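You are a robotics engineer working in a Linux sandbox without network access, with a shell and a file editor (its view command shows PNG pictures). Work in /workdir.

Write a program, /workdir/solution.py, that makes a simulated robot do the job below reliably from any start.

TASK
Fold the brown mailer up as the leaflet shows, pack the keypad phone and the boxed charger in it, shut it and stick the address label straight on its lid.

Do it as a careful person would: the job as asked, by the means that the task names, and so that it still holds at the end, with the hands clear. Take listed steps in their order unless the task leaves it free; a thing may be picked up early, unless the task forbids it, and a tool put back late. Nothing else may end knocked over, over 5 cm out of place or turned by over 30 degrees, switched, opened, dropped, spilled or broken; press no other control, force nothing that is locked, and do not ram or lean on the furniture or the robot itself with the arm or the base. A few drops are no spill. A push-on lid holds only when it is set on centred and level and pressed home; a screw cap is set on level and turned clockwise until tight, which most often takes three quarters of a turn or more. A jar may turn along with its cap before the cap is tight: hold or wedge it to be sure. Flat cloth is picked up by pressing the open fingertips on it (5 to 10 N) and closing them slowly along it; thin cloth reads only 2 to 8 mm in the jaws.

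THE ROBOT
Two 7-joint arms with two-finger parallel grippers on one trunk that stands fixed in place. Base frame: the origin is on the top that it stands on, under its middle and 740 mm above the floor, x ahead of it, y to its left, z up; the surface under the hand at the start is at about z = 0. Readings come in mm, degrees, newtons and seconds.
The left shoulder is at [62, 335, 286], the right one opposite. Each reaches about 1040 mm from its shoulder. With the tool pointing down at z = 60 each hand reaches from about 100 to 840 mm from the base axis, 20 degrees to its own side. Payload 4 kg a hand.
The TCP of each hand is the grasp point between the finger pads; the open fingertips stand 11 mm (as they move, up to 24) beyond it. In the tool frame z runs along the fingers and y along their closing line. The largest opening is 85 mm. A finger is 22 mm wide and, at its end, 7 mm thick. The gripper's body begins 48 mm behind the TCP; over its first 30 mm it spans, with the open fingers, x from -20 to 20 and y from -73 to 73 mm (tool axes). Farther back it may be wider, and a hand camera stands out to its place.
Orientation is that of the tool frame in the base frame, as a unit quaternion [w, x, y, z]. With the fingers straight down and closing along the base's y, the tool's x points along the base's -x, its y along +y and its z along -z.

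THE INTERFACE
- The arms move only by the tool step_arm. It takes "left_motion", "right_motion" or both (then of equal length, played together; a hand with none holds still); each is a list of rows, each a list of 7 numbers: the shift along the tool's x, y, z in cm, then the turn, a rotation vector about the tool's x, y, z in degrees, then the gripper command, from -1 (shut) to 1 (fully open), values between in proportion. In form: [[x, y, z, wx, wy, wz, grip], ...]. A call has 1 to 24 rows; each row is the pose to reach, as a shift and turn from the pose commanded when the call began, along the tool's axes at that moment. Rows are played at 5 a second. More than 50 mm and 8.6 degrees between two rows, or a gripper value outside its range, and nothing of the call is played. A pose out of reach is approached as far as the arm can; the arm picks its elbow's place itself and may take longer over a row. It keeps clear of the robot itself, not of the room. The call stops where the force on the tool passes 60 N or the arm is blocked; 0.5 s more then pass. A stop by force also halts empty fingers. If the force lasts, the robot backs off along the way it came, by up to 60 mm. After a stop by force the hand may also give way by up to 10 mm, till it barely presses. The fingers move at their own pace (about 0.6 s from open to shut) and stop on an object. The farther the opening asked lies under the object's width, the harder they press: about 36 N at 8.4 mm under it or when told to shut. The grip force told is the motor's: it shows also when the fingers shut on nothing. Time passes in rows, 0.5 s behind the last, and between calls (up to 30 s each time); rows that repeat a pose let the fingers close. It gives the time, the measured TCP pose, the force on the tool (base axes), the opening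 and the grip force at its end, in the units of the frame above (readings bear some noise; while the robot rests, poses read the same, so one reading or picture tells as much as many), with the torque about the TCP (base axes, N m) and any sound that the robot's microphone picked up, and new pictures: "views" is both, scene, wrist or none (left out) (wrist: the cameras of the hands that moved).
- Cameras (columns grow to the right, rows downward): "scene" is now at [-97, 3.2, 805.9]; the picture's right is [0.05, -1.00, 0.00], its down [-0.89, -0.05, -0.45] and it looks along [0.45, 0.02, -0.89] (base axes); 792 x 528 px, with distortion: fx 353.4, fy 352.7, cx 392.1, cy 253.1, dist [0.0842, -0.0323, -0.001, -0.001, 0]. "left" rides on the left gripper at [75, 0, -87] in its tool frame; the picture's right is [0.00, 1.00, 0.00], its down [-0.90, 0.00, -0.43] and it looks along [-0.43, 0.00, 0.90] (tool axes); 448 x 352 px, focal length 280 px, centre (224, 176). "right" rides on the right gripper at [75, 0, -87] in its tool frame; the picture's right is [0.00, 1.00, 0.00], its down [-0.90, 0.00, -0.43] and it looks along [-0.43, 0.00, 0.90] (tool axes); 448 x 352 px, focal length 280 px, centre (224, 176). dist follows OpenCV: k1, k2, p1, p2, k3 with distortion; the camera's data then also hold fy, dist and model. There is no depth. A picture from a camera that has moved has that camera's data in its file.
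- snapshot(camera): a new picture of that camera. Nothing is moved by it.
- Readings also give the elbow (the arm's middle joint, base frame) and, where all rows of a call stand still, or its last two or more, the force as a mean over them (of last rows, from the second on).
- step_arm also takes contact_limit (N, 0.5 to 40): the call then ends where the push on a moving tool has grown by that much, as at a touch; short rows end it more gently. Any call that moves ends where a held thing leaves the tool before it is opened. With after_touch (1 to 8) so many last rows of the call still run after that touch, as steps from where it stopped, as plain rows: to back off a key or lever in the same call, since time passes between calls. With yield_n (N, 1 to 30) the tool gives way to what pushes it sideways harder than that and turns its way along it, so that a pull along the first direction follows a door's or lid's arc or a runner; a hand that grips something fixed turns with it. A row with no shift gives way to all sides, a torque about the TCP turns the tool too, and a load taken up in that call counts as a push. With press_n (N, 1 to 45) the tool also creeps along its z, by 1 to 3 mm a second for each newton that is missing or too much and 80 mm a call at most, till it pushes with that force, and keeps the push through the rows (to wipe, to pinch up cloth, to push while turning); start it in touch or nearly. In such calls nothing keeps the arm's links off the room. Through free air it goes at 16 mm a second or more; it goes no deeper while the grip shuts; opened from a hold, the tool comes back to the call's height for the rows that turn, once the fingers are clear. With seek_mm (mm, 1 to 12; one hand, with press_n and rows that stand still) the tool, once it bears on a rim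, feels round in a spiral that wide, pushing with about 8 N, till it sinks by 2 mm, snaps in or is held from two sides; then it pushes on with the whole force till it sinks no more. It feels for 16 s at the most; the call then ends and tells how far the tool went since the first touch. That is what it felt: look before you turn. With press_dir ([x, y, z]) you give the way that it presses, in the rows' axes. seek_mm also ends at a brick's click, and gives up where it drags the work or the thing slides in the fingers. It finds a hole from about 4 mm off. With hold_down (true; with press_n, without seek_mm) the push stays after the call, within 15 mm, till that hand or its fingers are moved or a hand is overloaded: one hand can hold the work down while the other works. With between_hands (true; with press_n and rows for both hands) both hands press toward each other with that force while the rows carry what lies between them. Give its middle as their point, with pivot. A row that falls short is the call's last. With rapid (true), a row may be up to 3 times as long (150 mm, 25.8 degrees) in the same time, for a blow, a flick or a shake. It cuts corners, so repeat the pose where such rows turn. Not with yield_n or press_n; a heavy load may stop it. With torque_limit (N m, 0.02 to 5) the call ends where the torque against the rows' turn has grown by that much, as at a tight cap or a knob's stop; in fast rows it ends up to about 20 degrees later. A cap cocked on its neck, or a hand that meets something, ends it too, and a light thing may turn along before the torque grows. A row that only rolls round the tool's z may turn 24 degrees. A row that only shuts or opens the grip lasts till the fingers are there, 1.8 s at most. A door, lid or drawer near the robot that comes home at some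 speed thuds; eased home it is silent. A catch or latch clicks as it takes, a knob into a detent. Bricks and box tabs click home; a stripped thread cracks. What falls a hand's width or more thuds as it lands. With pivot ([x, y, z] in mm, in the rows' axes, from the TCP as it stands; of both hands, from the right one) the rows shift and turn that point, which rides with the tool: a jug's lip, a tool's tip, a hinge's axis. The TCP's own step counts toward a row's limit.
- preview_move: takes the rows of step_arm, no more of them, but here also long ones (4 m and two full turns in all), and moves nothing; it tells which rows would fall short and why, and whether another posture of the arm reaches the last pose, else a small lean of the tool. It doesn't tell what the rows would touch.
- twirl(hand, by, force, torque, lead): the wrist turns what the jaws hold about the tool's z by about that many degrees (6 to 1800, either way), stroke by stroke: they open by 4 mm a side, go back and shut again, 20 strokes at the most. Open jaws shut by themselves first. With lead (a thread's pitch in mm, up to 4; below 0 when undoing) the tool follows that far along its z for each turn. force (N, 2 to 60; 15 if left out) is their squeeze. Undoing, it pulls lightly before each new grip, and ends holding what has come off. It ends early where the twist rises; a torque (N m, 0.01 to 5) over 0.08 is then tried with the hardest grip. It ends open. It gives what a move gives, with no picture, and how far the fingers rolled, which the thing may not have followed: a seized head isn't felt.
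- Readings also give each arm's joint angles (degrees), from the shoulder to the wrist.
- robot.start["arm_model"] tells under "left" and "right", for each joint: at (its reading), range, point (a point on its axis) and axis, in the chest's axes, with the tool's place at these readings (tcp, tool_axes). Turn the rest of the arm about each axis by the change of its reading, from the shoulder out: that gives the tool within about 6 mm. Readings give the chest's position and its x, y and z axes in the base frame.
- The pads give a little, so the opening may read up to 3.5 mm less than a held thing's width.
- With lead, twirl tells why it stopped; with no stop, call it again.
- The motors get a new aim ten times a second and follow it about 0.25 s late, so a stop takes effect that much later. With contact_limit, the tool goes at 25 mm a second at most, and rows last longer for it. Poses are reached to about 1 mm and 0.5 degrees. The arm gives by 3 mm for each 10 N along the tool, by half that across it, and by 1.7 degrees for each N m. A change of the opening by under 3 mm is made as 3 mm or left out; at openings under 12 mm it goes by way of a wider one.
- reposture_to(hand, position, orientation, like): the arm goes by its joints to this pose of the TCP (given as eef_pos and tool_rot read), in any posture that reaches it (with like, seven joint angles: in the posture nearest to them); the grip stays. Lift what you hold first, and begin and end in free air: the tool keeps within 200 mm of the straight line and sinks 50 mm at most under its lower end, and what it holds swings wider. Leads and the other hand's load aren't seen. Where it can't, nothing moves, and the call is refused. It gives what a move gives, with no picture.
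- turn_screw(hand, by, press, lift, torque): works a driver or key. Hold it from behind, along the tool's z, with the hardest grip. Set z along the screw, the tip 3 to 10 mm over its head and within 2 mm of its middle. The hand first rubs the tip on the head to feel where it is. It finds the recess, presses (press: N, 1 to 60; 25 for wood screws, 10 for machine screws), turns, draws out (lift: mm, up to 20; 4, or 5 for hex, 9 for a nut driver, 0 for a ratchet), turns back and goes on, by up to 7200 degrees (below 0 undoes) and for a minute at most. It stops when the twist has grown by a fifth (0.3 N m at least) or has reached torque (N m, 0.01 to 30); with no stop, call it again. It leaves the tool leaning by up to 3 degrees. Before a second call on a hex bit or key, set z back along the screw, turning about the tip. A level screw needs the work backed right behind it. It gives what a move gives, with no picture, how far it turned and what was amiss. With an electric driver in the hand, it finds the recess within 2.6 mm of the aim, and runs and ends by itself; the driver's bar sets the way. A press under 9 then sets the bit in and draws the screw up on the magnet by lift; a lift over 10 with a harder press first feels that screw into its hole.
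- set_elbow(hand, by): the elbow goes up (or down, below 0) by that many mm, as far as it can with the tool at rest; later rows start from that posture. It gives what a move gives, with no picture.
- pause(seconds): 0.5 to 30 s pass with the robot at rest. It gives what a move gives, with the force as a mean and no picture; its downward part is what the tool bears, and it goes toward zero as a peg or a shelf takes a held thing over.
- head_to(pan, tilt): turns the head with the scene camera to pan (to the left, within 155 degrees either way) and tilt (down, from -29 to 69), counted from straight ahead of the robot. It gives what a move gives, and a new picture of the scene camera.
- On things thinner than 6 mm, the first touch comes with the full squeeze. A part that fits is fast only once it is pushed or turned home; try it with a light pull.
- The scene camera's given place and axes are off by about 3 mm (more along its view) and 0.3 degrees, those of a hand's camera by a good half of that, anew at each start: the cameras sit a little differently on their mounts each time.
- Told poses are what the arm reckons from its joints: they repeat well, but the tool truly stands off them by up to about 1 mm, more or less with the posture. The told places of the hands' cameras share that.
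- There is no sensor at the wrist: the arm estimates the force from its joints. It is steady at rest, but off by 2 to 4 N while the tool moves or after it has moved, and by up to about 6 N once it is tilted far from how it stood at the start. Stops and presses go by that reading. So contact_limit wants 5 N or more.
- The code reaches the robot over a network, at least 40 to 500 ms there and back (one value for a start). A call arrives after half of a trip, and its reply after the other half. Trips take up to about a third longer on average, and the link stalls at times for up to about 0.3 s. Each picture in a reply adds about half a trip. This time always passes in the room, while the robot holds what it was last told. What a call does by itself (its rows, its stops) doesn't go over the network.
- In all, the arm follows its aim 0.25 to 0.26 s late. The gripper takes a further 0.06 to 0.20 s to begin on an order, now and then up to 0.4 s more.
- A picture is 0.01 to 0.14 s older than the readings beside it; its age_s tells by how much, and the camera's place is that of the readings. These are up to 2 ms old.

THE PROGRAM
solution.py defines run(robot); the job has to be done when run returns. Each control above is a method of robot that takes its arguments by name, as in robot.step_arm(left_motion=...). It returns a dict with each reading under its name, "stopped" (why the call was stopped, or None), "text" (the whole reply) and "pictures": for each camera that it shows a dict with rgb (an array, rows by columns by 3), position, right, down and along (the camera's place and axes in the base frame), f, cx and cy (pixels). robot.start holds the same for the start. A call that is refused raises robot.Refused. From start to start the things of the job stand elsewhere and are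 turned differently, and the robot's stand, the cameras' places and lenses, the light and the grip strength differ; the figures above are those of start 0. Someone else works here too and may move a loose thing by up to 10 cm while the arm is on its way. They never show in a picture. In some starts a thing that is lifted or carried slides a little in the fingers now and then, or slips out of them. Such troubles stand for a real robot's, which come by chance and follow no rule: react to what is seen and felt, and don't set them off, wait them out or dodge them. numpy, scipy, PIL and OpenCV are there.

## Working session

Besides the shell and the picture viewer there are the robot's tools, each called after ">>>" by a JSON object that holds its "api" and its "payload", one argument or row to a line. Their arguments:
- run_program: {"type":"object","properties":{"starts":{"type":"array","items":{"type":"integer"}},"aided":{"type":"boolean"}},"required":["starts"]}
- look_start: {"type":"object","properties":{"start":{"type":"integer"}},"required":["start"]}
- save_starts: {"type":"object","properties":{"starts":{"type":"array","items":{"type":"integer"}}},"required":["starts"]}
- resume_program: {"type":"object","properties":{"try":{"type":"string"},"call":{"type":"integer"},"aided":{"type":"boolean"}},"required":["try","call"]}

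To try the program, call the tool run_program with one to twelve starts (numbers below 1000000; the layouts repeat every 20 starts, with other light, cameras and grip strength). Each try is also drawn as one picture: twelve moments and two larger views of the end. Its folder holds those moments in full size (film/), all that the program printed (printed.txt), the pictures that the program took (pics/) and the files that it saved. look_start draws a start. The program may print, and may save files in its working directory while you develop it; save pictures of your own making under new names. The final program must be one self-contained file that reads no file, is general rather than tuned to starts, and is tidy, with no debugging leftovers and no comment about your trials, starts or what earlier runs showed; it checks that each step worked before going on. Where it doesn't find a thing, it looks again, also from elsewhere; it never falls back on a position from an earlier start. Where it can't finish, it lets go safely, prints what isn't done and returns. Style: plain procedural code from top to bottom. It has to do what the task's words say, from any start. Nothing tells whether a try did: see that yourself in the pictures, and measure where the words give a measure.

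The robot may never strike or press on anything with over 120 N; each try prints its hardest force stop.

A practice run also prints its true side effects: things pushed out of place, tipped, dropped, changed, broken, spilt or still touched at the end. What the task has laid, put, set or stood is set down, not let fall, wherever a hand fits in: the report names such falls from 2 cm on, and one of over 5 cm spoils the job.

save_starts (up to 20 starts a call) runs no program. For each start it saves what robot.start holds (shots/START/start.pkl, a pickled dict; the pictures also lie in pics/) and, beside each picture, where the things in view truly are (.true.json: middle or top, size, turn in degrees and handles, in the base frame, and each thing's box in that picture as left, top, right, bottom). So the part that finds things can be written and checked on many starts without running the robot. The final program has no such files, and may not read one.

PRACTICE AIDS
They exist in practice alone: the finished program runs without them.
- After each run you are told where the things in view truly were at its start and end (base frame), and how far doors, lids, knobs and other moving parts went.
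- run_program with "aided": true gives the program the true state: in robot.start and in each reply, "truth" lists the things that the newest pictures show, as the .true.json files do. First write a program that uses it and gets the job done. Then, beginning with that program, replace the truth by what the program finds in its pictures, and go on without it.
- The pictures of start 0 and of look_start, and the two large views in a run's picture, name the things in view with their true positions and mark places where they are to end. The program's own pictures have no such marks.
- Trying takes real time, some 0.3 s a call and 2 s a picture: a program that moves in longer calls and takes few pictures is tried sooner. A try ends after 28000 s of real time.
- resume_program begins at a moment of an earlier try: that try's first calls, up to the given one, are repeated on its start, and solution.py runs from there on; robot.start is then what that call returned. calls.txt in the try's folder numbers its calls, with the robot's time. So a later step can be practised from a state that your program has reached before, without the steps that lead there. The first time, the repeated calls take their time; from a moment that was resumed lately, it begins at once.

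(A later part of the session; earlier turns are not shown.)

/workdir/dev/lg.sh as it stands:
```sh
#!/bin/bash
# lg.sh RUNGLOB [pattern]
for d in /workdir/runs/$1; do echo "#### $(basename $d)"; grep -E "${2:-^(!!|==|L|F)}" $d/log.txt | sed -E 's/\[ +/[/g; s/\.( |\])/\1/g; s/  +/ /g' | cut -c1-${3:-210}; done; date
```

>>> {"api": "run_program", "payload": {
  "starts": [120,121,122,123,125,126,127,130],
  "aided": true
}}

```text
start 120: the program ran to its end; ended at 38 s after 21 calls; force stops 0; side effects: none; picture: runs/049_start120/film.png
truly, at the start (base frame, mm): brown mailer middle [214.0, 145.0, 2.0], turned -125.0 degrees; keypad phone middle [553.0, 226.0, 8.0], turned -118.0 degrees; brown mailer inside top [218.0, 143.0, 3.0], turned -125.0 degrees; boxed charger middle [470.0, 371.0, 12.0], turned -157.0 degrees; address label middle [132.0, -198.0, 75.0], turned -117.0 degrees; brown mailer tuck flap middle [418.0, 0.0, 2.0], turned to -0.0 degrees (shut 90.0, open 0.0); brown mailer lid middle [352.0, 47.0, 2.0], turned to -0.0 degrees (shut 90.0, open 0.0); brown mailer right lid wing middle [289.0, -43.0, 2.0], turned to 0.0 degrees (shut 90.0, open 0.0); brown mailer back wall middle [284.0, 95.0, 2.0], turned to -0.0 degrees (shut 90.0, open 0.0); brown mailer left lid wing middle [417.0, 136.0, 2.0], turned to 0.0 degrees (shut 90.0, open 0.0); brown mailer left inner wall middle [330.0, 307.0, 2.0], turned to 0.0 degrees (shut 90.0, open 0.0); brown mailer right back ear middle [214.0, -1.0, 2.0], turned to 0.0 degrees (shut 90.0, open 0.0); brown mailer left wall top middle [310.0, 279.0, 2.0], turned to 0.0 degrees (shut 90.0, open 0.0); brown mailer left back ear middle [352.0, 193.0, 2.0], turned to 0.0 degrees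 (shut 90.0, open 0.0); brown mailer left outer wall middle [290.0, 251.0, 2.0], turned to -0.0 degrees (shut 90.0, open 0.0); brown mailer right outer wall middle [139.0, 39.0, 2.0], turned to -0.0 degrees (shut 90.0, open 0.0)
truly, at the end (base frame, mm): brown mailer middle [214.0, 145.0, 2.0], turned -125.0 degrees; keypad phone middle [553.0, 226.0, 8.0], turned -118.0 degrees; brown mailer inside top [218.0, 143.0, 3.0], turned -125.0 degrees; boxed charger middle [470.0, 371.0, 12.0], turned -157.0 degrees; address label middle [132.0, -198.0, 75.0], turned -117.0 degrees; brown mailer left back ear middle [352.0, 193.0, 2.0], turned to 0.0 degrees (shut 90.0, open 0.0); brown mailer left wall top middle [310.0, 279.0, 2.0], turned to 0.0 degrees (shut 90.0, open 0.0); brown mailer left outer wall middle [290.0, 251.0, 2.0], turned to -0.0 degrees (shut 90.0, open 0.0); label feeder middle [165.0, -215.0, 38.0], turned -117.0 degrees; brown mailer left inner wall middle [330.0, 307.0, 2.0], turned to 0.0 degrees (shut 90.0, open 0.0); brown mailer left lid wing middle [417.0, 136.0, 2.0], turned to 0.0 degrees (shut 90.0, open 0.0); brown mailer back wall middle [284.0, 95.0, 2.0], turned to -0.0 degrees (shut 90.0, open 0.0); brown mailer left front ear middle [215.0, 291.0, 2.0], turned to -0.0 degrees (shut 90.0, open 0.0); brown mailer lid middle [352.0, 47.0, 2.0], turned to -0.0 degrees (shut 90.0, open 0.0); brown mailer right lid wing middle [289.0, -43.0, 2.0], turned to 0.0 degrees (shut 90.0, open 0.0); brown mailer front wall middle [145.0, 194.0, 2.0], turned to 0.0 degrees (shut 90.0, open 0.0)
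truly, parts that move: brown mailer tuck flap turns from 90 (shut) to 0 (open) degrees: -0 at the start, -0 to -0 on the way, -0 at the end; brown mailer lid turns from 90 (shut) to 0 (open) degrees: -0 at the start, -0 to -0 on the way, -0 at the end; brown mailer right lid wing turns from 90 (shut) to 0 (open) degrees: 0 at the start, 0 to 0 on the way, 0 at the end; brown mailer back wall turns from 90 (shut) to 0 (open) degrees: -0 at the start, -0 to -0 on the way, -0 at the end; brown mailer left lid wing turns from 90 (shut) to 0 (open) degrees: 0 at the start, 0 to 0 on the way, 0 at the end; brown mailer left inner wall turns from 90 (shut) to 0 (open) degrees: 0 at the start, 0 to 0 on the way, 0 at the end; brown mailer right back ear turns from 90 (shut) to 0 (open) degrees: 0 at the start, 0 to 0 on the way, 0 at the end; brown mailer left wall top turns from 90 (shut) to 0 (open) degrees: 0 at the start, 0 to 0 on the way, 0 at the end
Trying again: the mat was not found
Trying again: the mat was not found
Trying again: the mat was not found
Trying again: the mat was not found
Stopped: the mat was not found. Not done: finding the things, raising one end.

start 121: the program ran to its end; ended at 7 s after 15 calls; force stops 0; side effects: none; picture: runs/049_start121/film.png
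truly, at the start (base frame, mm): brown mailer middle [349.0, 45.0, 2.0], turned 157.0 degrees; keypad phone middle [338.0, 489.0, 8.0], turned 8.0 degrees; brown mailer inside top [347.0, 42.0, 3.0], turned 157.0 degrees; boxed charger middle [409.0, 345.0, 12.0], turned 83.0 degrees; address label middle [433.0, -237.0, 75.0], turned -90.0 degrees; leaflet middle [641.0, 465.0, 133.0], turned -90.0 degrees; brown mailer left back ear middle [425.0, -79.0, 2.0], turned to 0.0 degrees (shut 90.0, open 0.0); brown mailer back wall middle [315.0, -33.0, 2.0], turned to -0.0 degrees (shut 90.0, open 0.0); brown mailer left lid wing middle [384.0, -154.0, 2.0], turned to 0.0 degrees (shut 90.0, open 0.0); brown mailer lid middle [282.0, -110.0, 2.0], turned to -0.0 degrees (shut 90.0, open 0.0); brown mailer left outer wall middle [469.0, -6.0, 2.0], turned to -0.0 degrees (shut 90.0, open 0.0); brown mailer front wall middle [382.0, 124.0, 2.0], turned to 0.0 degrees (shut 90.0, open 0.0); brown mailer left wall top middle [501.0, -19.0, 2.0], turned to 0.0 degrees (shut 90.0, open 0.0); brown mailer right front ear middle [273.0, 169.0, 2.0], turned to -0.0 degrees (shut 90.0, open 0.0); label feeder middle [470.0, -237.0, 38.0], turned -90.0 degrees; brown mailer left inner wall middle [532.0, -33.0, 2.0], turned to 0.0 degrees (shut 90.0, open 0.0)
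truly, at the end (base frame, mm): brown mailer middle [349.0, 45.0, 2.0], turned 157.0 degrees; keypad phone middle [338.0, 489.0, 8.0], turned 8.0 degrees; brown mailer inside top [347.0, 42.0, 3.0], turned 157.0 degrees; boxed charger middle [409.0, 345.0, 12.0], turned 83.0 degrees; address label middle [433.0, -237.0, 75.0], turned -90.0 degrees; leaflet middle [641.0, 465.0, 133.0], turned -90.0 degrees; brown mailer left back ear middle [425.0, -79.0, 2.0], turned to 0.0 degrees (shut 90.0, open 0.0); brown mailer back wall middle [315.0, -33.0, 2.0], turned to -0.0 degrees (shut 90.0, open 0.0); brown mailer left lid wing middle [384.0, -154.0, 2.0], turned to 0.0 degrees (shut 90.0, open 0.0); brown mailer lid middle [282.0, -110.0, 2.0], turned to -0.0 degrees (shut 90.0, open 0.0); brown mailer left outer wall middle [469.0, -6.0, 2.0], turned to -0.0 degrees (shut 90.0, open 0.0); brown mailer front wall middle [382.0, 124.0, 2.0], turned to 0.0 degrees (shut 90.0, open 0.0); brown mailer left wall top middle [501.0, -19.0, 2.0], turned to 0.0 degrees (shut 90.0, open 0.0); brown mailer right front ear middle [273.0, 169.0, 2.0], turned to -0.0 degrees (shut 90.0, open 0.0); label feeder middle [470.0, -237.0, 38.0], turned -90.0 degrees; brown mailer left inner wall middle [532.0, -33.0, 2.0], turned to 0.0 degrees (shut 90.0, open 0.0)
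truly, parts that move: brown mailer left back ear turns from 90 (shut) to 0 (open) degrees: 0 at the start, 0 to 0 on the way, 0 at the end; brown mailer back wall turns from 90 (shut) to 0 (open) degrees: -0 at the start, -0 to -0 on the way, -0 at the end; brown mailer left lid wing turns from 90 (shut) to 0 (open) degrees: 0 at the start, 0 to 0 on the way, 0 at the end; brown mailer lid turns from 90 (shut) to 0 (open) degrees: -0 at the start, -0 to -0 on the way, -0 at the end; brown mailer left outer wall turns from 90 (shut) to 0 (open) degrees: -0 at the start, -0 to -0 on the way, -0 at the end; brown mailer front wall turns from 90 (shut) to 0 (open) degrees: 0 at the start, 0 to 0 on the way, 0 at the end; brown mailer left wall top turns from 90 (shut) to 0 (open) degrees: 0 at the start, 0 to 0 on the way, 0 at the end; brown mailer right front ear turns from 90 (shut) to 0 (open) degrees: -0 at the start, -0 to -0 on the way, -0 at the end
Trying again: the mat was not found
Trying again: the mat was not found
Trying again: the mat was not found
Trying again: the mat was not found
Stopped: the mat was not found. Not done: finding the things, raising one end.

start 122: the program ran to its end; ended at 74 s after 37 calls; force stops 0; side effects: none; picture: runs/049_start122/film.png
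truly, at the start (base frame, mm): brown mailer middle [334.0, 13.0, 2.0], turned -115.0 degrees; keypad phone middle [135.0, 207.0, 8.0], turned -126.0 degrees; brown mailer inside top [337.0, 11.0, 3.0], turned -115.0 degrees; boxed charger middle [273.0, 341.0, 12.0], turned 20.0 degrees; address label middle [438.0, -312.0, 75.0], turned -64.0 degrees; brown mailer lid middle [488.0, -57.0, 2.0], turned to -0.0 degrees (shut 90.0, open 0.0); leaflet middle [613.0, 396.0, 133.0], turned -93.0 degrees; brown mailer back wall middle [411.0, -23.0, 2.0], turned to -0.0 degrees (shut 90.0, open 0.0); brown mailer right lid wing middle [442.0, -158.0, 2.0], turned to 0.0 degrees (shut 90.0, open 0.0); brown mailer right back ear middle [361.0, -130.0, 2.0], turned to 0.0 degrees (shut 90.0, open 0.0); brown mailer tuck flap middle [561.0, -91.0, 2.0], turned to -0.0 degrees (shut 90.0, open 0.0); brown mailer left inner wall middle [416.0, 194.0, 2.0], turned to 0.0 degrees (shut 90.0, open 0.0); brown mailer left wall top middle [402.0, 163.0, 2.0], turned to 0.0 degrees (shut 90.0, open 0.0); brown mailer left lid wing middle [534.0, 43.0, 2.0], turned to 0.0 degrees (shut 90.0, open 0.0); label feeder middle [471.0, -295.0, 38.0], turned -64.0 degrees; brown mailer left back ear middle [459.0, 86.0, 2.0], turned to 0.0 degrees (shut 90.0, open 0.0)
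truly, at the end (base frame, mm): brown mailer middle [335.0, 12.0, 2.0], turned -115.0 degrees; keypad phone middle [135.0, 207.0, 8.0], turned -126.0 degrees; address label middle [438.0, -312.0, 75.0], turned -64.0 degrees; brown mailer lid middle [489.0, -59.0, 2.0], turned to 0.0 degrees (shut 90.0, open 0.0); brown mailer back wall middle [413.0, -24.0, 2.0], turned to -0.1 degrees (shut 90.0, open 0.0); brown mailer tuck flap middle [540.0, -82.0, 29.0], turned to 82.3 degrees (shut 90.0, open 0.0); brown mailer right lid wing middle [444.0, -159.0, 2.0], turned to 0.3 degrees (shut 90.0, open 0.0); brown mailer right back ear middle [362.0, -131.0, 2.0], turned to 0.2 degrees (shut 90.0, open 0.0); brown mailer left lid wing middle [535.0, 41.0, 2.0], turned to 0.2 degrees (shut 90.0, open 0.0); brown mailer left back ear middle [461.0, 85.0, 2.0], turned to 0.1 degrees (shut 90.0, open 0.0); brown mailer right outer wall middle [281.0, -107.0, 2.0], turned to 0.0 degrees (shut 90.0, open 0.0); brown mailer right wall top middle [267.0, -138.0, 2.0], turned to -0.0 degrees (shut 90.0, open 0.0); brown mailer left outer wall middle [389.0, 130.0, 2.0], turned to -0.0 degrees (shut 90.0, open 0.0); label feeder middle [471.0, -295.0, 38.0], turned -64.0 degrees; brown mailer right inner wall middle [253.0, -170.0, 2.0], turned to -0.0 degrees (shut 90.0, open 0.0); brown mailer front wall middle [258.0, 47.0, 2.0], turned to -0.0 degrees (shut 90.0, open 0.0)
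truly, parts that move: brown mailer lid turns from 90 (shut) to 0 (open) degrees: -0 at the start, -0 to 0.1 on the way, 0 at the end; brown mailer back wall turns from 90 (shut) to 0 (open) degrees: -0 at the start, -0.1 to -0 on the way, -0.1 at the end; brown mailer right lid wing turns from 90 (shut) to 0 (open) degrees: 0 at the start, 0 to 0.3 on the way, 0.3 at the end; brown mailer right back ear turns from 90 (shut) to 0 (open) degrees: 0 at the start, 0 to 0.2 on the way, 0.2 at the end; brown mailer tuck flap turns from 90 (shut) to 0 (open) degrees: -0 at the start, -0 to 140.8 on the way, 82.3 at the end; brown mailer left inner wall turns from 90 (shut) to 0 (open) degrees: 0 at the start, 0 to 0 on the way, 0 at the end; brown mailer left wall top turns from 90 (shut) to 0 (open) degrees: 0 at the start, 0 to 0 on the way, -0 at the end; brown mailer left lid wing turns from 90 (shut) to 0 (open) degrees: 0 at the start, 0 to 0.2 on the way, 0.2 at the end
Not done: the label is on the lid, but not straight within its edges.

start 123: the program ran to its end; ended at 8 s after 15 calls; force stops 0; side effects: none; picture: runs/049_start123/film.png
truly, at the start (base frame, mm): brown mailer middle [355.0, -53.0, 2.0], turned -69.0 degrees; keypad phone middle [299.0, 298.0, 8.0], turned -37.0 degrees; brown mailer inside top [359.0, -52.0, 3.0], turned -69.0 degrees; boxed charger middle [102.0, 131.0, 12.0], turned -97.0 degrees; address label middle [252.0, -378.0, 75.0], turned -67.0 degrees; brown mailer right back ear middle [477.0, -133.0, 2.0], turned to 0.0 degrees (shut 90.0, open 0.0); brown mailer right inner wall middle [427.0, -239.0, 2.0], turned to 0.0 degrees (shut 90.0, open 0.0); brown mailer right wall top middle [415.0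, -207.0, 2.0], turned to 0.0 degrees (shut 90.0, open 0.0); brown mailer right outer wall middle [402.0, -174.0, 2.0], turned to -0.0 degrees (shut 90.0, open 0.0); brown mailer right lid wing middle [553.0, -95.0, 2.0], turned to 0.0 degrees (shut 90.0, open 0.0); leaflet middle [596.0, 358.0, 133.0], turned -89.0 degrees; brown mailer back wall middle [435.0, -22.0, 2.0], turned to -0.0 degrees (shut 90.0, open 0.0); brown mailer right front ear middle [320.0, -194.0, 2.0], turned to -0.0 degrees (shut 90.0, open 0.0); brown mailer lid middle [513.0, 8.0, 2.0], turned to -0.0 degrees (shut 90.0, open 0.0); brown mailer left lid wing middle [473.0, 111.0, 2.0], turned to 0.0 degrees (shut 90.0, open 0.0); label feeder middle [286.0, -363.0, 38.0], turned -67.0 degrees
truly, at the end (base frame, mm): brown mailer middle [355.0, -53.0, 2.0], turned -69.0 degrees; keypad phone middle [299.0, 298.0, 8.0], turned -37.0 degrees; brown mailer inside top [359.0, -52.0, 3.0], turned -69.0 degrees; boxed charger middle [102.0, 131.0, 12.0], turned -97.0 degrees; address label middle [252.0, -378.0, 75.0], turned -67.0 degrees; brown mailer right back ear middle [477.0, -133.0, 2.0], turned to 0.0 degrees (shut 90.0, open 0.0); brown mailer right inner wall middle [427.0, -239.0, 2.0], turned to 0.0 degrees (shut 90.0, open 0.0); brown mailer right wall top middle [415.0, -207.0, 2.0], turned to 0.0 degrees (shut 90.0, open 0.0); brown mailer right outer wall middle [402.0, -174.0, 2.0], turned to -0.0 degrees (shut 90.0, open 0.0); brown mailer right lid wing middle [553.0, -95.0, 2.0], turned to 0.0 degrees (shut 90.0, open 0.0); leaflet middle [596.0, 358.0, 133.0], turned -89.0 degrees; brown mailer back wall middle [435.0, -22.0, 2.0], turned to -0.0 degrees (shut 90.0,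 open 0.0); brown mailer right front ear middle [320.0, -194.0, 2.0], turned to -0.0 degrees (shut 90.0, open 0.0); brown mailer lid middle [513.0, 8.0, 2.0], turned to -0.0 degrees (shut 90.0, open 0.0); brown mailer left lid wing middle [473.0, 111.0, 2.0], turned to 0.0 degrees (shut 90.0, open 0.0); label feeder middle [286.0, -363.0, 38.0], turned -67.0 degrees
truly, parts that move: brown mailer right back ear turns from 90 (shut) to 0 (open) degrees: 0 at the start, 0 to 0 on the way, 0 at the end; brown mailer right inner wall turns from 90 (shut) to 0 (open) degrees: 0 at the start, 0 to 0 on the way, 0 at the end; brown mailer right wall top turns from 90 (shut) to 0 (open) degrees: 0 at the start, 0 to 0 on the way, 0 at the end; brown mailer right outer wall turns from 90 (shut) to 0 (open) degrees: -0 at the start, -0 to -0 on the way, -0 at the end; brown mailer right lid wing turns from 90 (shut) to 0 (open) degrees: 0 at the start, 0 to 0 on the way, 0 at the end; brown mailer back wall turns from 90 (shut) to 0 (open) degrees: -0 at the start, -0 to -0 on the way, -0 at the end; brown mailer right front ear turns from 90 (shut) to 0 (open) degrees: -0 at the start, -0 to -0 on the way, -0 at the end; brown mailer lid turns from 90 (shut) to 0 (open) degrees: -0 at the start, -0 to -0 on the way, -0 at the end
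Trying again: the mat was not found
Trying again: the mat was not found
Trying again: the mat was not found
Trying again: the mat was not found
Stopped: the mat was not found. Not done: finding the things, raising one end.

start 125: the program ran to its end; ended at 157 s after 80 calls; force stops 0; side effects: none; picture: runs/049_start125/film.png
truly, at the start (base frame, mm): brown mailer middle [344.0, 219.0, 2.0], turned -84.0 degrees; keypad phone middle [167.0, 581.0, 8.0], turned 146.0 degrees; brown mailer inside top [348.0, 219.0, 3.0], turned -84.0 degrees; boxed charger middle [375.0, 647.0, 12.0], turned -42.0 degrees; address label middle [240.0, -131.0, 75.0], turned -54.0 degrees; brown mailer right inner wall middle [365.0, 21.0, 2.0], turned to 0.0 degrees (shut 90.0, open 0.0); brown mailer right wall top middle [362.0, 55.0, 2.0], turned to 0.0 degrees (shut 90.0, open 0.0); brown mailer right outer wall middle [358.0, 89.0, 2.0], turned to -0.0 degrees (shut 90.0, open 0.0); label feeder middle [270.0, -109.0, 38.0], turned -54.0 degrees; brown mailer right back ear middle [440.0, 109.0, 2.0], turned to 0.0 degrees (shut 90.0, open 0.0); brown mailer right front ear middle [273.0, 91.0, 2.0], turned to -0.0 degrees (shut 90.0, open 0.0); brown mailer right lid wing middle [525.0, 127.0, 2.0], turned to 0.0 degrees (shut 90.0, open 0.0); brown mailer back wall middle [429.0, 228.0, 2.0], turned to -0.0 degrees (shut 90.0, open 0.0); leaflet middle [616.0, 592.0, 133.0], turned -97.0 degrees; brown mailer front wall middle [259.0, 209.0, 2.0], turned to 0.0 degrees (shut 90.0, open 0.0); brown mailer lid middle [513.0, 237.0, 2.0], turned to -0.0 degrees (shut 90.0, open 0.0)
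truly, at the end (base frame, mm): brown mailer middle [345.0, 218.0, 2.0], turned -84.0 degrees; keypad phone middle [167.0, 581.0, 8.0], turned 146.0 degrees; brown mailer inside top [349.0, 218.0, 3.0], turned -84.0 degrees; address label middle [240.0, -131.0, 75.0], turned -54.0 degrees; brown mailer back wall middle [431.0, 227.0, 2.0], turned to 0.0 degrees (shut 90.0, open 0.0); brown mailer front wall middle [286.0, 211.0, 32.0], turned to 79.4 degrees (shut 90.0, open 0.0); brown mailer right back ear middle [442.0, 109.0, 2.0], turned to 0.0 degrees (shut 90.0, open 0.0); brown mailer right outer wall middle [359.0, 88.0, 2.0], turned to 0.0 degrees (shut 90.0, open 0.0); brown mailer right front ear middle [298.0, 93.0, 31.0], turned to -1.2 degrees (shut 90.0, open 0.0); brown mailer lid middle [514.0, 236.0, 2.0], turned to 0.0 degrees (shut 90.0, open 0.0); brown mailer right wall top middle [363.0, 54.0, 2.0], turned to -0.0 degrees (shut 90.0, open 0.0); brown mailer left back ear middle [417.0, 345.0, 2.0], turned to 0.0 degrees (shut 90.0, open 0.0); brown mailer left outer wall middle [332.0, 347.0, 2.0], turned to 0.1 degrees (shut 90.0, open 0.0); brown mailer left front ear middle [273.0, 330.0, 31.0], turned to -1.2 degrees (shut 90.0, open 0.0); brown mailer right lid wing middle [526.0, 126.0, 2.0], turned to 0.0 degrees (shut 90.0, open 0.0); brown mailer right inner wall middle [366.0, 20.0, 2.0], turned to -0.0 degrees (shut 90.0, open 0.0)
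truly, parts that move: brown mailer right inner wall turns from 90 (shut) to 0 (open) degrees: 0 at the start, 0 to 0 on the way, -0 at the end; brown mailer right wall top turns from 90 (shut) to 0 (open) degrees: 0 at the start, 0 to 0 on the way, -0 at the end; brown mailer right outer wall turns from 90 (shut) to 0 (open) degrees: -0 at the start, -0 to -0 on the way, 0 at the end; brown mailer right back ear turns from 90 (shut) to 0 (open) degrees: 0 at the start, 0 to 0 on the way, 0 at the end; brown mailer right front ear turns from 90 (shut) to 0 (open) degrees: -0 at the start, -2.7 to -0 on the way, -1.2 at the end; brown mailer right lid wing turns from 90 (shut) to 0 (open) degrees: 0 at the start, 0 to 0 on the way, 0 at the end; brown mailer back wall turns from 90 (shut) to 0 (open) degrees: -0 at the start, -0 to 0.1 on the way, 0 at the end; brown mailer front wall turns from 90 (shut) to 0 (open) degrees: 0 at the start, 0 to 135.9 on the way, 79.4 at the end
Not done: the label is on the lid, but not straight within its edges.

start 126: the program ran to its end; ended at 80 s after 41 calls; force stops 0; side effects: none; picture: runs/049_start126/film.png
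truly, at the start (base frame, mm): brown mailer middle [347.0, -177.0, 2.0], turned -128.0 degrees; keypad phone middle [174.0, 26.0, 8.0], turned 175.0 degrees; brown mailer inside top [351.0, -180.0, 3.0], turned -128.0 degrees; boxed charger middle [369.0, 63.0, 12.0], turned -30.0 degrees; address label middle [192.0, -515.0, 75.0], turned -89.0 degrees; label feeder middle [229.0, -515.0, 38.0], turned -89.0 degrees; brown mailer left front ear middle [355.0, -32.0, 2.0], turned to -0.0 degrees (shut 90.0, open 0.0); brown mailer right lid wing middle [412.0, -369.0, 2.0], turned to 0.0 degrees (shut 90.0, open 0.0); brown mailer left outer wall middle [428.0, -75.0, 2.0], turned to -0.0 degrees (shut 90.0, open 0.0); brown mailer left wall top middle [450.0, -48.0, 2.0], turned to 0.0 degrees (shut 90.0, open 0.0); brown mailer left inner wall middle [471.0, -21.0, 2.0], turned to 0.0 degrees (shut 90.0, open 0.0); brown mailer right back ear middle [340.0, -323.0, 2.0], turned to 0.0 degrees (shut 90.0, open 0.0); brown mailer front wall middle [281.0, -124.0, 2.0], turned to 0.0 degrees (shut 90.0, open 0.0); brown mailer left back ear middle [487.0, -137.0, 2.0], turned to 0.0 degrees (shut 90.0, open 0.0); brown mailer tuck flap middle [543.0, -333.0, 2.0], turned to -0.0 degrees (shut 90.0, open 0.0); brown mailer right inner wall middle [224.0, -333.0, 2.0], turned to 0.0 degrees (shut 90.0, open 0.0)
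truly, at the end (base frame, mm): brown mailer middle [350.0, -182.0, 2.0], turned -129.0 degrees; keypad phone middle [174.0, 26.0, 8.0], turned 175.0 degrees; brown mailer inside top [353.0, -184.0, 3.0], turned -129.0 degrees; boxed charger middle [369.0, 63.0, 12.0], turned -30.0 degrees; address label middle [192.0, -515.0, 75.0], turned -89.0 degrees; brown mailer lid middle [482.0, -287.0, 2.0], turned to 0.0 degrees (shut 90.0, open 0.0); brown mailer back wall middle [417.0, -235.0, 2.0], turned to -0.0 degrees (shut 90.0, open 0.0); brown mailer tuck flap middle [525.0, -322.0, 29.0], turned to 84.1 degrees (shut 90.0, open 0.0); brown mailer right lid wing middle [414.0, -374.0, 2.0], turned to 0.2 degrees (shut 90.0, open 0.0); brown mailer right back ear middle [342.0, -327.0, 2.0], turned to 0.2 degrees (shut 90.0, open 0.0); brown mailer left lid wing middle [551.0, -201.0, 2.0], turned to 0.1 degrees (shut 90.0, open 0.0); brown mailer left back ear middle [490.0, -141.0, 2.0], turned to 0.1 degrees (shut 90.0, open 0.0); brown mailer right outer wall middle [269.0, -283.0, 2.0], turned to -0.0 degrees (shut 90.0, open 0.0); brown mailer right wall top middle [247.0, -311.0, 2.0], turned to -0.0 degrees (shut 90.0, open 0.0); brown mailer left outer wall middle [431.0, -80.0, 2.0], turned to 0.0 degrees (shut 90.0, open 0.0); brown mailer front wall middle [283.0, -129.0, 2.0], turned to 0.0 degrees (shut 90.0, open 0.0)
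truly, parts that move: brown mailer left front ear turns from 90 (shut) to 0 (open) degrees: -0 at the start, -0 to -0 on the way, -0 at the end; brown mailer right lid wing turns from 90 (shut) to 0 (open) degrees: 0 at the start, 0 to 0.2 on the way, 0.2 at the end; brown mailer left outer wall turns from 90 (shut) to 0 (open) degrees: -0 at the start, -0 to -0 on the way, 0 at the end; brown mailer left wall top turns from 90 (shut) to 0 (open) degrees: 0 at the start, 0 to 0 on the way, 0 at the end; brown mailer left inner wall turns from 90 (shut) to 0 (open) degrees: 0 at the start, 0 to 0 on the way, 0 at the end; brown mailer right back ear turns from 90 (shut) to 0 (open) degrees: 0 at the start, 0 to 0.2 on the way, 0.2 at the end; brown mailer front wall turns from 90 (shut) to 0 (open) degrees: 0 at the start, 0 to 0 on the way, 0 at the end; brown mailer left back ear turns from 90 (shut) to 0 (open) degrees: 0 at the start, 0 to 0.1 on the way, 0.1 at the end
Not done: the label is on the lid, but not straight within its edges.

start 127: the program ran to its end; ended at 40 s after 22 calls; force stops 0; side effects: none; picture: runs/049_start127/film.png
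truly, at the start (base frame, mm): brown mailer middle [287.0, 155.0, 2.0], turned 9.0 degrees; keypad phone middle [501.0, 317.0, 8.0], turned 97.0 degrees; brown mailer inside top [286.0, 159.0, 3.0], turned 9.0 degrees; boxed charger middle [543.0, 492.0, 12.0], turned 147.0 degrees; address label middle [158.0, -158.0, 75.0], turned -157.0 degrees; brown mailer right front ear middle [417.0, 90.0, 2.0], turned to -0.0 degrees (shut 90.0, open 0.0); brown mailer front wall middle [300.0, 70.0, 2.0], turned to 0.0 degrees (shut 90.0, open 0.0); brown mailer right outer wall middle [415.0, 175.0, 2.0], turned to -0.0 degrees (shut 90.0, open 0.0); brown mailer right wall top middle [450.0, 180.0, 2.0], turned to 0.0 degrees (shut 90.0, open 0.0); brown mailer right inner wall middle [484.0, 186.0, 2.0], turned to 0.0 degrees (shut 90.0, open 0.0); brown mailer left front ear middle [183.0, 53.0, 2.0], turned to -0.0 degrees (shut 90.0, open 0.0); brown mailer right back ear middle [391.0, 256.0, 2.0], turned to 0.0 degrees (shut 90.0, open 0.0); brown mailer back wall middle [274.0, 239.0, 2.0], turned to -0.0 degrees (shut 90.0, open 0.0); brown mailer left outer wall middle [159.0, 134.0, 2.0], turned to -0.0 degrees (shut 90.0, open 0.0); brown mailer left wall top middle [124.0, 129.0, 2.0], turned to 0.0 degrees (shut 90.0, open 0.0); brown mailer left back ear middle [157.0, 219.0, 2.0], turned to 0.0 degrees (shut 90.0, open 0.0)
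truly, at the end (base frame, mm): brown mailer middle [287.0, 155.0, 2.0], turned 9.0 degrees; keypad phone middle [501.0, 317.0, 8.0], turned 97.0 degrees; brown mailer inside top [286.0, 159.0, 3.0], turned 9.0 degrees; boxed charger middle [543.0, 492.0, 12.0], turned 147.0 degrees; address label middle [158.0, -158.0, 75.0], turned -157.0 degrees; brown mailer right back ear middle [391.0, 256.0, 2.0], turned to 0.0 degrees (shut 90.0, open 0.0); brown mailer right outer wall middle [415.0, 175.0, 2.0], turned to -0.0 degrees (shut 90.0, open 0.0); brown mailer right wall top middle [450.0, 180.0, 2.0], turned to 0.0 degrees (shut 90.0, open 0.0); brown mailer back wall middle [274.0, 239.0, 2.0], turned to -0.0 degrees (shut 90.0, open 0.0); brown mailer right lid wing middle [370.0, 339.0, 2.0], turned to 0.0 degrees (shut 90.0, open 0.0); brown mailer right inner wall middle [484.0, 186.0, 2.0], turned to 0.0 degrees (shut 90.0, open 0.0); brown mailer right front ear middle [417.0, 90.0, 2.0], turned to -0.0 degrees (shut 90.0, open 0.0); brown mailer lid middle [261.0, 322.0, 2.0], turned to -0.0 degrees (shut 90.0, open 0.0); label feeder middle [173.0, -192.0, 38.0], turned -157.0 degrees; brown mailer front wall middle [300.0, 70.0, 2.0], turned to 0.0 degrees (shut 90.0, open 0.0); brown mailer left back ear middle [157.0, 219.0, 2.0], turned to 0.0 degrees (shut 90.0, open 0.0)
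truly, parts that move: brown mailer right front ear turns from 90 (shut) to 0 (open) degrees: -0 at the start, -0 to -0 on the way, -0 at the end; brown mailer front wall turns from 90 (shut) to 0 (open) degrees: 0 at the start, 0 to 0 on the way, 0 at the end; brown mailer right outer wall turns from 90 (shut) to 0 (open) degrees: -0 at the start, -0 to -0 on the way, -0 at the end; brown mailer right wall top turns from 90 (shut) to 0 (open) degrees: 0 at the start, 0 to 0 on the way, 0 at the end; brown mailer right inner wall turns from 90 (shut) to 0 (open) degrees: 0 at the start, 0 to 0 on the way, 0 at the end; brown mailer left front ear turns from 90 (shut) to 0 (open) degrees: -0 at the start, -0 to -0 on the way, -0 at the end; brown mailer right back ear turns from 90 (shut) to 0 (open) degrees: 0 at the start, 0 to 0 on the way, 0 at the end; brown mailer back wall turns from 90 (shut) to 0 (open) degrees: -0 at the start, -0 to -0 on the way, -0 at the end
Trying again: the mat was not found
Trying again: the mat was not found
Trying again: the mat was not found
Trying again: the mat was not found
Stopped: the mat was not found. Not done: finding the things, raising one end.

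start 130: the program ran to its end; ended at 7 s after 15 calls; force stops 0; side effects: none; picture: runs/049_start130/film.png
truly, at the start (base frame, mm): brown mailer middle [242.0, 54.0, 2.0], turned -56.0 degrees; keypad phone middle [284.0, 304.0, 8.0], turned 1.0 degrees; brown mailer inside top [245.0, 56.0, 3.0], turned -56.0 degrees; boxed charger middle [424.0, 341.0, 12.0], turned 26.0 degrees; address label middle [202.0, -310.0, 75.0], turned -57.0 degrees; leaflet middle [635.0, 405.0, 133.0], turned -91.0 degrees; brown mailer right back ear middle [378.0, 2.0, 2.0], turned to 0.0 degrees (shut 90.0, open 0.0); brown mailer right lid wing middle [444.0, 57.0, 2.0], turned to 0.0 degrees (shut 90.0, open 0.0); brown mailer right inner wall middle [353.0, -111.0, 2.0], turned to 0.0 degrees (shut 90.0, open 0.0); brown mailer right wall top middle [334.0, -83.0, 2.0], turned to 0.0 degrees (shut 90.0, open 0.0); brown mailer right outer wall middle [314.0, -54.0, 2.0], turned to -0.0 degrees (shut 90.0, open 0.0); brown mailer back wall middle [313.0, 102.0, 2.0], turned to -0.0 degrees (shut 90.0, open 0.0); brown mailer lid middle [383.0, 149.0, 2.0], turned to -0.0 degrees (shut 90.0, open 0.0); brown mailer right front ear middle [238.0, -91.0, 2.0], turned to -0.0 degrees (shut 90.0, open 0.0); brown mailer tuck flap middle [449.0, 193.0, 2.0], turned to -0.0 degrees (shut 90.0, open 0.0); brown mailer left lid wing middle [321.0, 240.0, 2.0], turned to 0.0 degrees (shut 90.0, open 0.0)
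truly, at the end (base frame, mm): brown mailer middle [242.0, 54.0, 2.0], turned -56.0 degrees; keypad phone middle [284.0, 304.0, 8.0], turned 1.0 degrees; brown mailer inside top [245.0, 56.0, 3.0], turned -56.0 degrees; boxed charger middle [424.0, 341.0, 12.0], turned 26.0 degrees; address label middle [202.0, -310.0, 75.0], turned -57.0 degrees; leaflet middle [635.0, 405.0, 133.0], turned -91.0 degrees; brown mailer right back ear middle [378.0, 2.0, 2.0], turned to 0.0 degrees (shut 90.0, open 0.0); brown mailer right lid wing middle [444.0, 57.0, 2.0], turned to 0.0 degrees (shut 90.0, open 0.0); brown mailer right inner wall middle [353.0, -111.0, 2.0], turned to 0.0 degrees (shut 90.0, open 0.0); brown mailer right wall top middle [334.0, -83.0, 2.0], turned to 0.0 degrees (shut 90.0, open 0.0); brown mailer right outer wall middle [314.0, -54.0, 2.0], turned to -0.0 degrees (shut 90.0, open 0.0); brown mailer back wall middle [313.0, 102.0, 2.0], turned to -0.0 degrees (shut 90.0, open 0.0); brown mailer lid middle [383.0, 149.0, 2.0], turned to -0.0 degrees (shut 90.0, open 0.0); brown mailer right front ear middle [238.0, -91.0, 2.0], turned to -0.0 degrees (shut 90.0, open 0.0); brown mailer tuck flap middle [449.0, 193.0, 2.0], turned to -0.0 degrees (shut 90.0, open 0.0); brown mailer left lid wing middle [321.0, 240.0, 2.0], turned to 0.0 degrees (shut 90.0, open 0.0)
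truly, parts that move: brown mailer right back ear turns from 90 (shut) to 0 (open) degrees: 0 at the start, 0 to 0 on the way, 0 at the end; brown mailer right lid wing turns from 90 (shut) to 0 (open) degrees: 0 at the start, 0 to 0 on the way, 0 at the end; brown mailer right inner wall turns from 90 (shut) to 0 (open) degrees: 0 at the start, 0 to 0 on the way, 0 at the end; brown mailer right wall top turns from 90 (shut) to 0 (open) degrees: 0 at the start, 0 to 0 on the way, 0 at the end; brown mailer right outer wall turns from 90 (shut) to 0 (open) degrees: -0 at the start, -0 to -0 on the way, -0 at the end; brown mailer back wall turns from 90 (shut) to 0 (open) degrees: -0 at the start, -0 to -0 on the way, -0 at the end; brown mailer lid turns from 90 (shut) to 0 (open) degrees: -0 at the start, -0 to -0 on the way, -0 at the end; brown mailer right front ear turns from 90 (shut) to 0 (open) degrees: -0 at the start, -0 to -0 on the way, -0 at the end
Trying again: the mat was not found
Trying again: the mat was not found
Trying again: the mat was not found
Trying again: the mat was not found
Stopped: the mat was not found. Not done: finding the things, raising one end.
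```

```bash
cd /workdir; dev/lg.sh '049*'
```

```text
#### 049_start120
== STEP 0 finding the things after call 0
F3 find_mat mat [325 -1 135] 0.85 31:13/99:29/83:63
L9 search_mailer [214 145 235] err[-0.2 0 -0.3] 162:7/90:4/138:8 A0.94
F9 find_mat mat None 0.69 15:55/2:68/37:109 None
!! Trying again: the mat was not found
L12 search_mailer [214 145 235] err[-0.1 0 -0.3] 161:5/90:3/140:6 A0.94
F12 find_mat mat None 0.70 15:55/0:66/46:101 None
!! Trying again: the mat was not found
L15 search_mailer [214 145 235] err[-0.1 0 -0.3] 162:4/92:2/141:6 A0.94
F15 find_mat mat None 0.69 15:56/5:61/49:96 None
!! Trying again: the mat was not found
L18 search_mailer [214 145 235] err[-0.1 -0 -0.3] 162:4/93:2/143:5 A0.94
F18 find_mat mat None 0.69 15:55/2:67/39:108 None
!! Trying again: the mat was not found
L21 search_mailer [214 145 235] err[-0.2 0 -0.3] 162:5/91:1/141:4 A0.94
F21 find_mat mat None 0.69 15:54/2:69/35:112 None
!! Stopped: the mat was not found Not done: finding the things, raising one end.
#### 049_start121
== STEP 0 finding the things after call 0
F3 find_mat mat None 0.84 42:27/54:37/58:45 None
!! Trying again: the mat was not found
F6 find_mat mat None 0.84 41:27/52:39/59:45 None
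!! Trying again: the mat was not found
F9 find_mat mat None 0.84 41:27/52:39/58:45 None
!! Trying again: the mat was not found
F12 find_mat mat None 0.84 42:26/53:38/58:45 None
!! Trying again: the mat was not found
F15 find_mat mat None 0.84 41:27/52:39/59:45 None
!! Stopped: the mat was not found Not done: finding the things, raising one end.
#### 049_start122
== STEP 0 finding the things after call 0
F3 find_mat mat [430 30 -0] 0.77 54:30/79:14/93:35
L9 search_mailer [334 14 246] err[0.3 1.5 0.7] 105:6/96:3/117:2 A0.96
F9 find_mat mat [433 32 0] 0.48 57:19/45:33/93:30
F12 seek label [438 -310 297] 0.45 0:0/71:0/25:0 err[0.5 2.2 1 ]
F15 seek phone [130 213 48] 0.49 0:0/0:0/25:1 err[-4.8 6.3 -5.6]
F18 seek charger [271 343 21] 1.00 32:0/0:0/16:0 err[-1.5 2.2 1.4]
== STEP 1 raising one end after call 18
L24 raise_end [335 13 245] err[1.2 0.4 0.3] 67:0/41:14/39:2 A0.98
L37 raise_end [336 10 245] err[1.3 -2.2 0.5] V0.94 126:20/36:1 A0.92 TF82
!! Not done: the label is on the lid, but not straight within its edges.
#### 049_start123
== STEP 0 finding the things after call 0
F3 find_mat mat None 0.40 34:42/52:38/110:30 None
!! Trying again: the mat was not found
F6 find_mat mat None 0.40 34:42/52:38/110:30 None
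!! Trying again: the mat was not found
F9 find_mat mat None 0.40 32:44/52:38/110:30 None
!! Trying again: the mat was not found
F12 find_mat mat None 0.40 34:42/52:38/110:30 None
!! Trying again: the mat was not found
F15 find_mat mat None 0.40 34:42/52:38/110:30 None
!! Stopped: the mat was not found Not done: finding the things, raising one end.
#### 049_start125
== STEP 0 finding the things after call 0
F3 find_mat mat [429 229 -0] 0.49 50:12/59:16/78:23
L9 search_mailer [346 218 276] err[1.6 -1.3 0.1] 169:8/39:5/100:7 A0.94
F9 find_mat mat [434 229 -0] 0.42 117:17/35:24/87:17
F12 seek label [240 -132 306] 0.55 0:0/37:0/39:0 err[0.3 -1.3 0.2]
F15 seek phone None 0.22 0:15/0:0/0:0 None
F19 seek phone None 0.23 5:20/0:0/4:10 None
F23 seek phone None 0.22 0:0/0:6/9:8 None
F27 seek phone [174 576 146] 0.47 41:4/0:0/0:0 err[6.8 -4.7 0 ]
F30 seek charger None 0.35 22:22/0:0/7:8 None
F34 seek charger None 0.30 0:0/0:0/9:0 None
F38 seek charger None 0.58 13:8/0:0/8:6 None
F42 seek charger None 0.37 22:20/0:0/7:8 None
F46 seek charger None 0.46 8:14/0:0/4:3 None
F50 seek charger None 0.52 0:0/15:25/13:5 None
F54 seek charger None 0.46 8:13/0:0/3:3 None
F58 seek charger None 0.37 0:0/15:21/4:11 None
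F62 seek charger [376 646 318] 0.50 32:0/0:0/0:0 err[1.3 -0.7 -0.1]
== STEP 1 raising one end after call 62
L68 raise_end [344 218 276] err[0.3 -1.2 0.3] 41:2/81:7/46:2 A0.98
L80 raise_end [345 216 276] err[0 -2 0.2] V1.00 168:6/80:0 A0.94 FW80
!! Not done: the label is on the lid, but not straight within its edges.
#### 049_start126
== STEP 0 finding the things after call 0
F3 find_mat mat [429 -169 0] 0.75 63:35/60:6/99:52
L9 search_mailer [348 -177 231] err[1.3 0.4 -0.7] 45:2/122:5/118:11 A0.96
F9 find_mat mat [433 -170 -0] 0.56 49:18/81:26/84:51
F12 seek label None 0.18 0:0/19:6/1:8 None
F16 seek label [192 -515 271] 0.44 0:0/74:0/1:0 err[-0.2 0.3 0.3]
F19 seek phone [177 28 -5] 0.77 32:0/0:0/31:0 err[2.8 1.7 0.2]
F22 seek charger [371 64 330] 1.00 38:0/0:0/19:0 err[1.6 1.3 0.3]
== STEP 1 raising one end after call 22
L28 raise_end [347 -176 231] err[0.1 1 -0.5] 55:0/67:1/114:4 A0.98
L41 raise_end [350 -181 231] err[-0.4 0.9 0.3] V0.86 211:3/115:4 A0.94 TF81/84
!! Not done: the label is on the lid, but not straight within its edges.
#### 049_start127
== STEP 0 finding the things after call 0
F3 find_mat mat None 0.90 3:29/93:41/81:34 None
!! Trying again: the mat was not found
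F6 find_mat mat [398 69 135] 0.90 20:13/90:43/80:35
L12 search_mailer [289 156 9] err[1.6 0.5 -0.1] 148:5/49:3/111:1 A0.96
F12 find_mat mat None 0.83 29:68/54:37/39:91 None
!! Trying again: the mat was not found
L16 search_mailer [289 156 9] err[2 0.6 -0.1] 155:5/47:3/108:1 A0.96
F16 find_mat mat None 0.89 42:38/52:41/55:78 None
!! Trying again: the mat was not found
L19 search_mailer [289 155 9] err[2 0.5 -0.1] 153:6/48:2/105:2 A0.96
F19 find_mat mat None 0.88 43:37/52:41/55:78 None
!! Trying again: the mat was not found
L22 search_mailer [289 156 9] err[2 0.5 -0.1] 155:5/47:3/107:1 A0.96
F22 find_mat mat None 0.88 2:80/24:65/33:100 None
!! Stopped: the mat was not found Not done: finding the things, raising one end.
#### 049_start130
== STEP 0 finding the things after call 0
F3 find_mat mat None 0.82 15:49/32:60/90:50 None
!! Trying again: the mat was not found
F6 find_mat mat None 0.82 15:48/30:62/88:52 None
!! Trying again: the mat was not found
F9 find_mat mat None 0.83 16:47/31:60/93:47 None
!! Trying again: the mat was not found
F12 find_mat mat None 0.82 13:52/47:44/76:64 None
!! Trying again: the mat was not found
F15 find_mat mat None 0.82 15:48/30:62/87:53 None
!! Stopped: the mat was not found Not done: finding the things, raising one end.
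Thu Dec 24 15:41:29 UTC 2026
```

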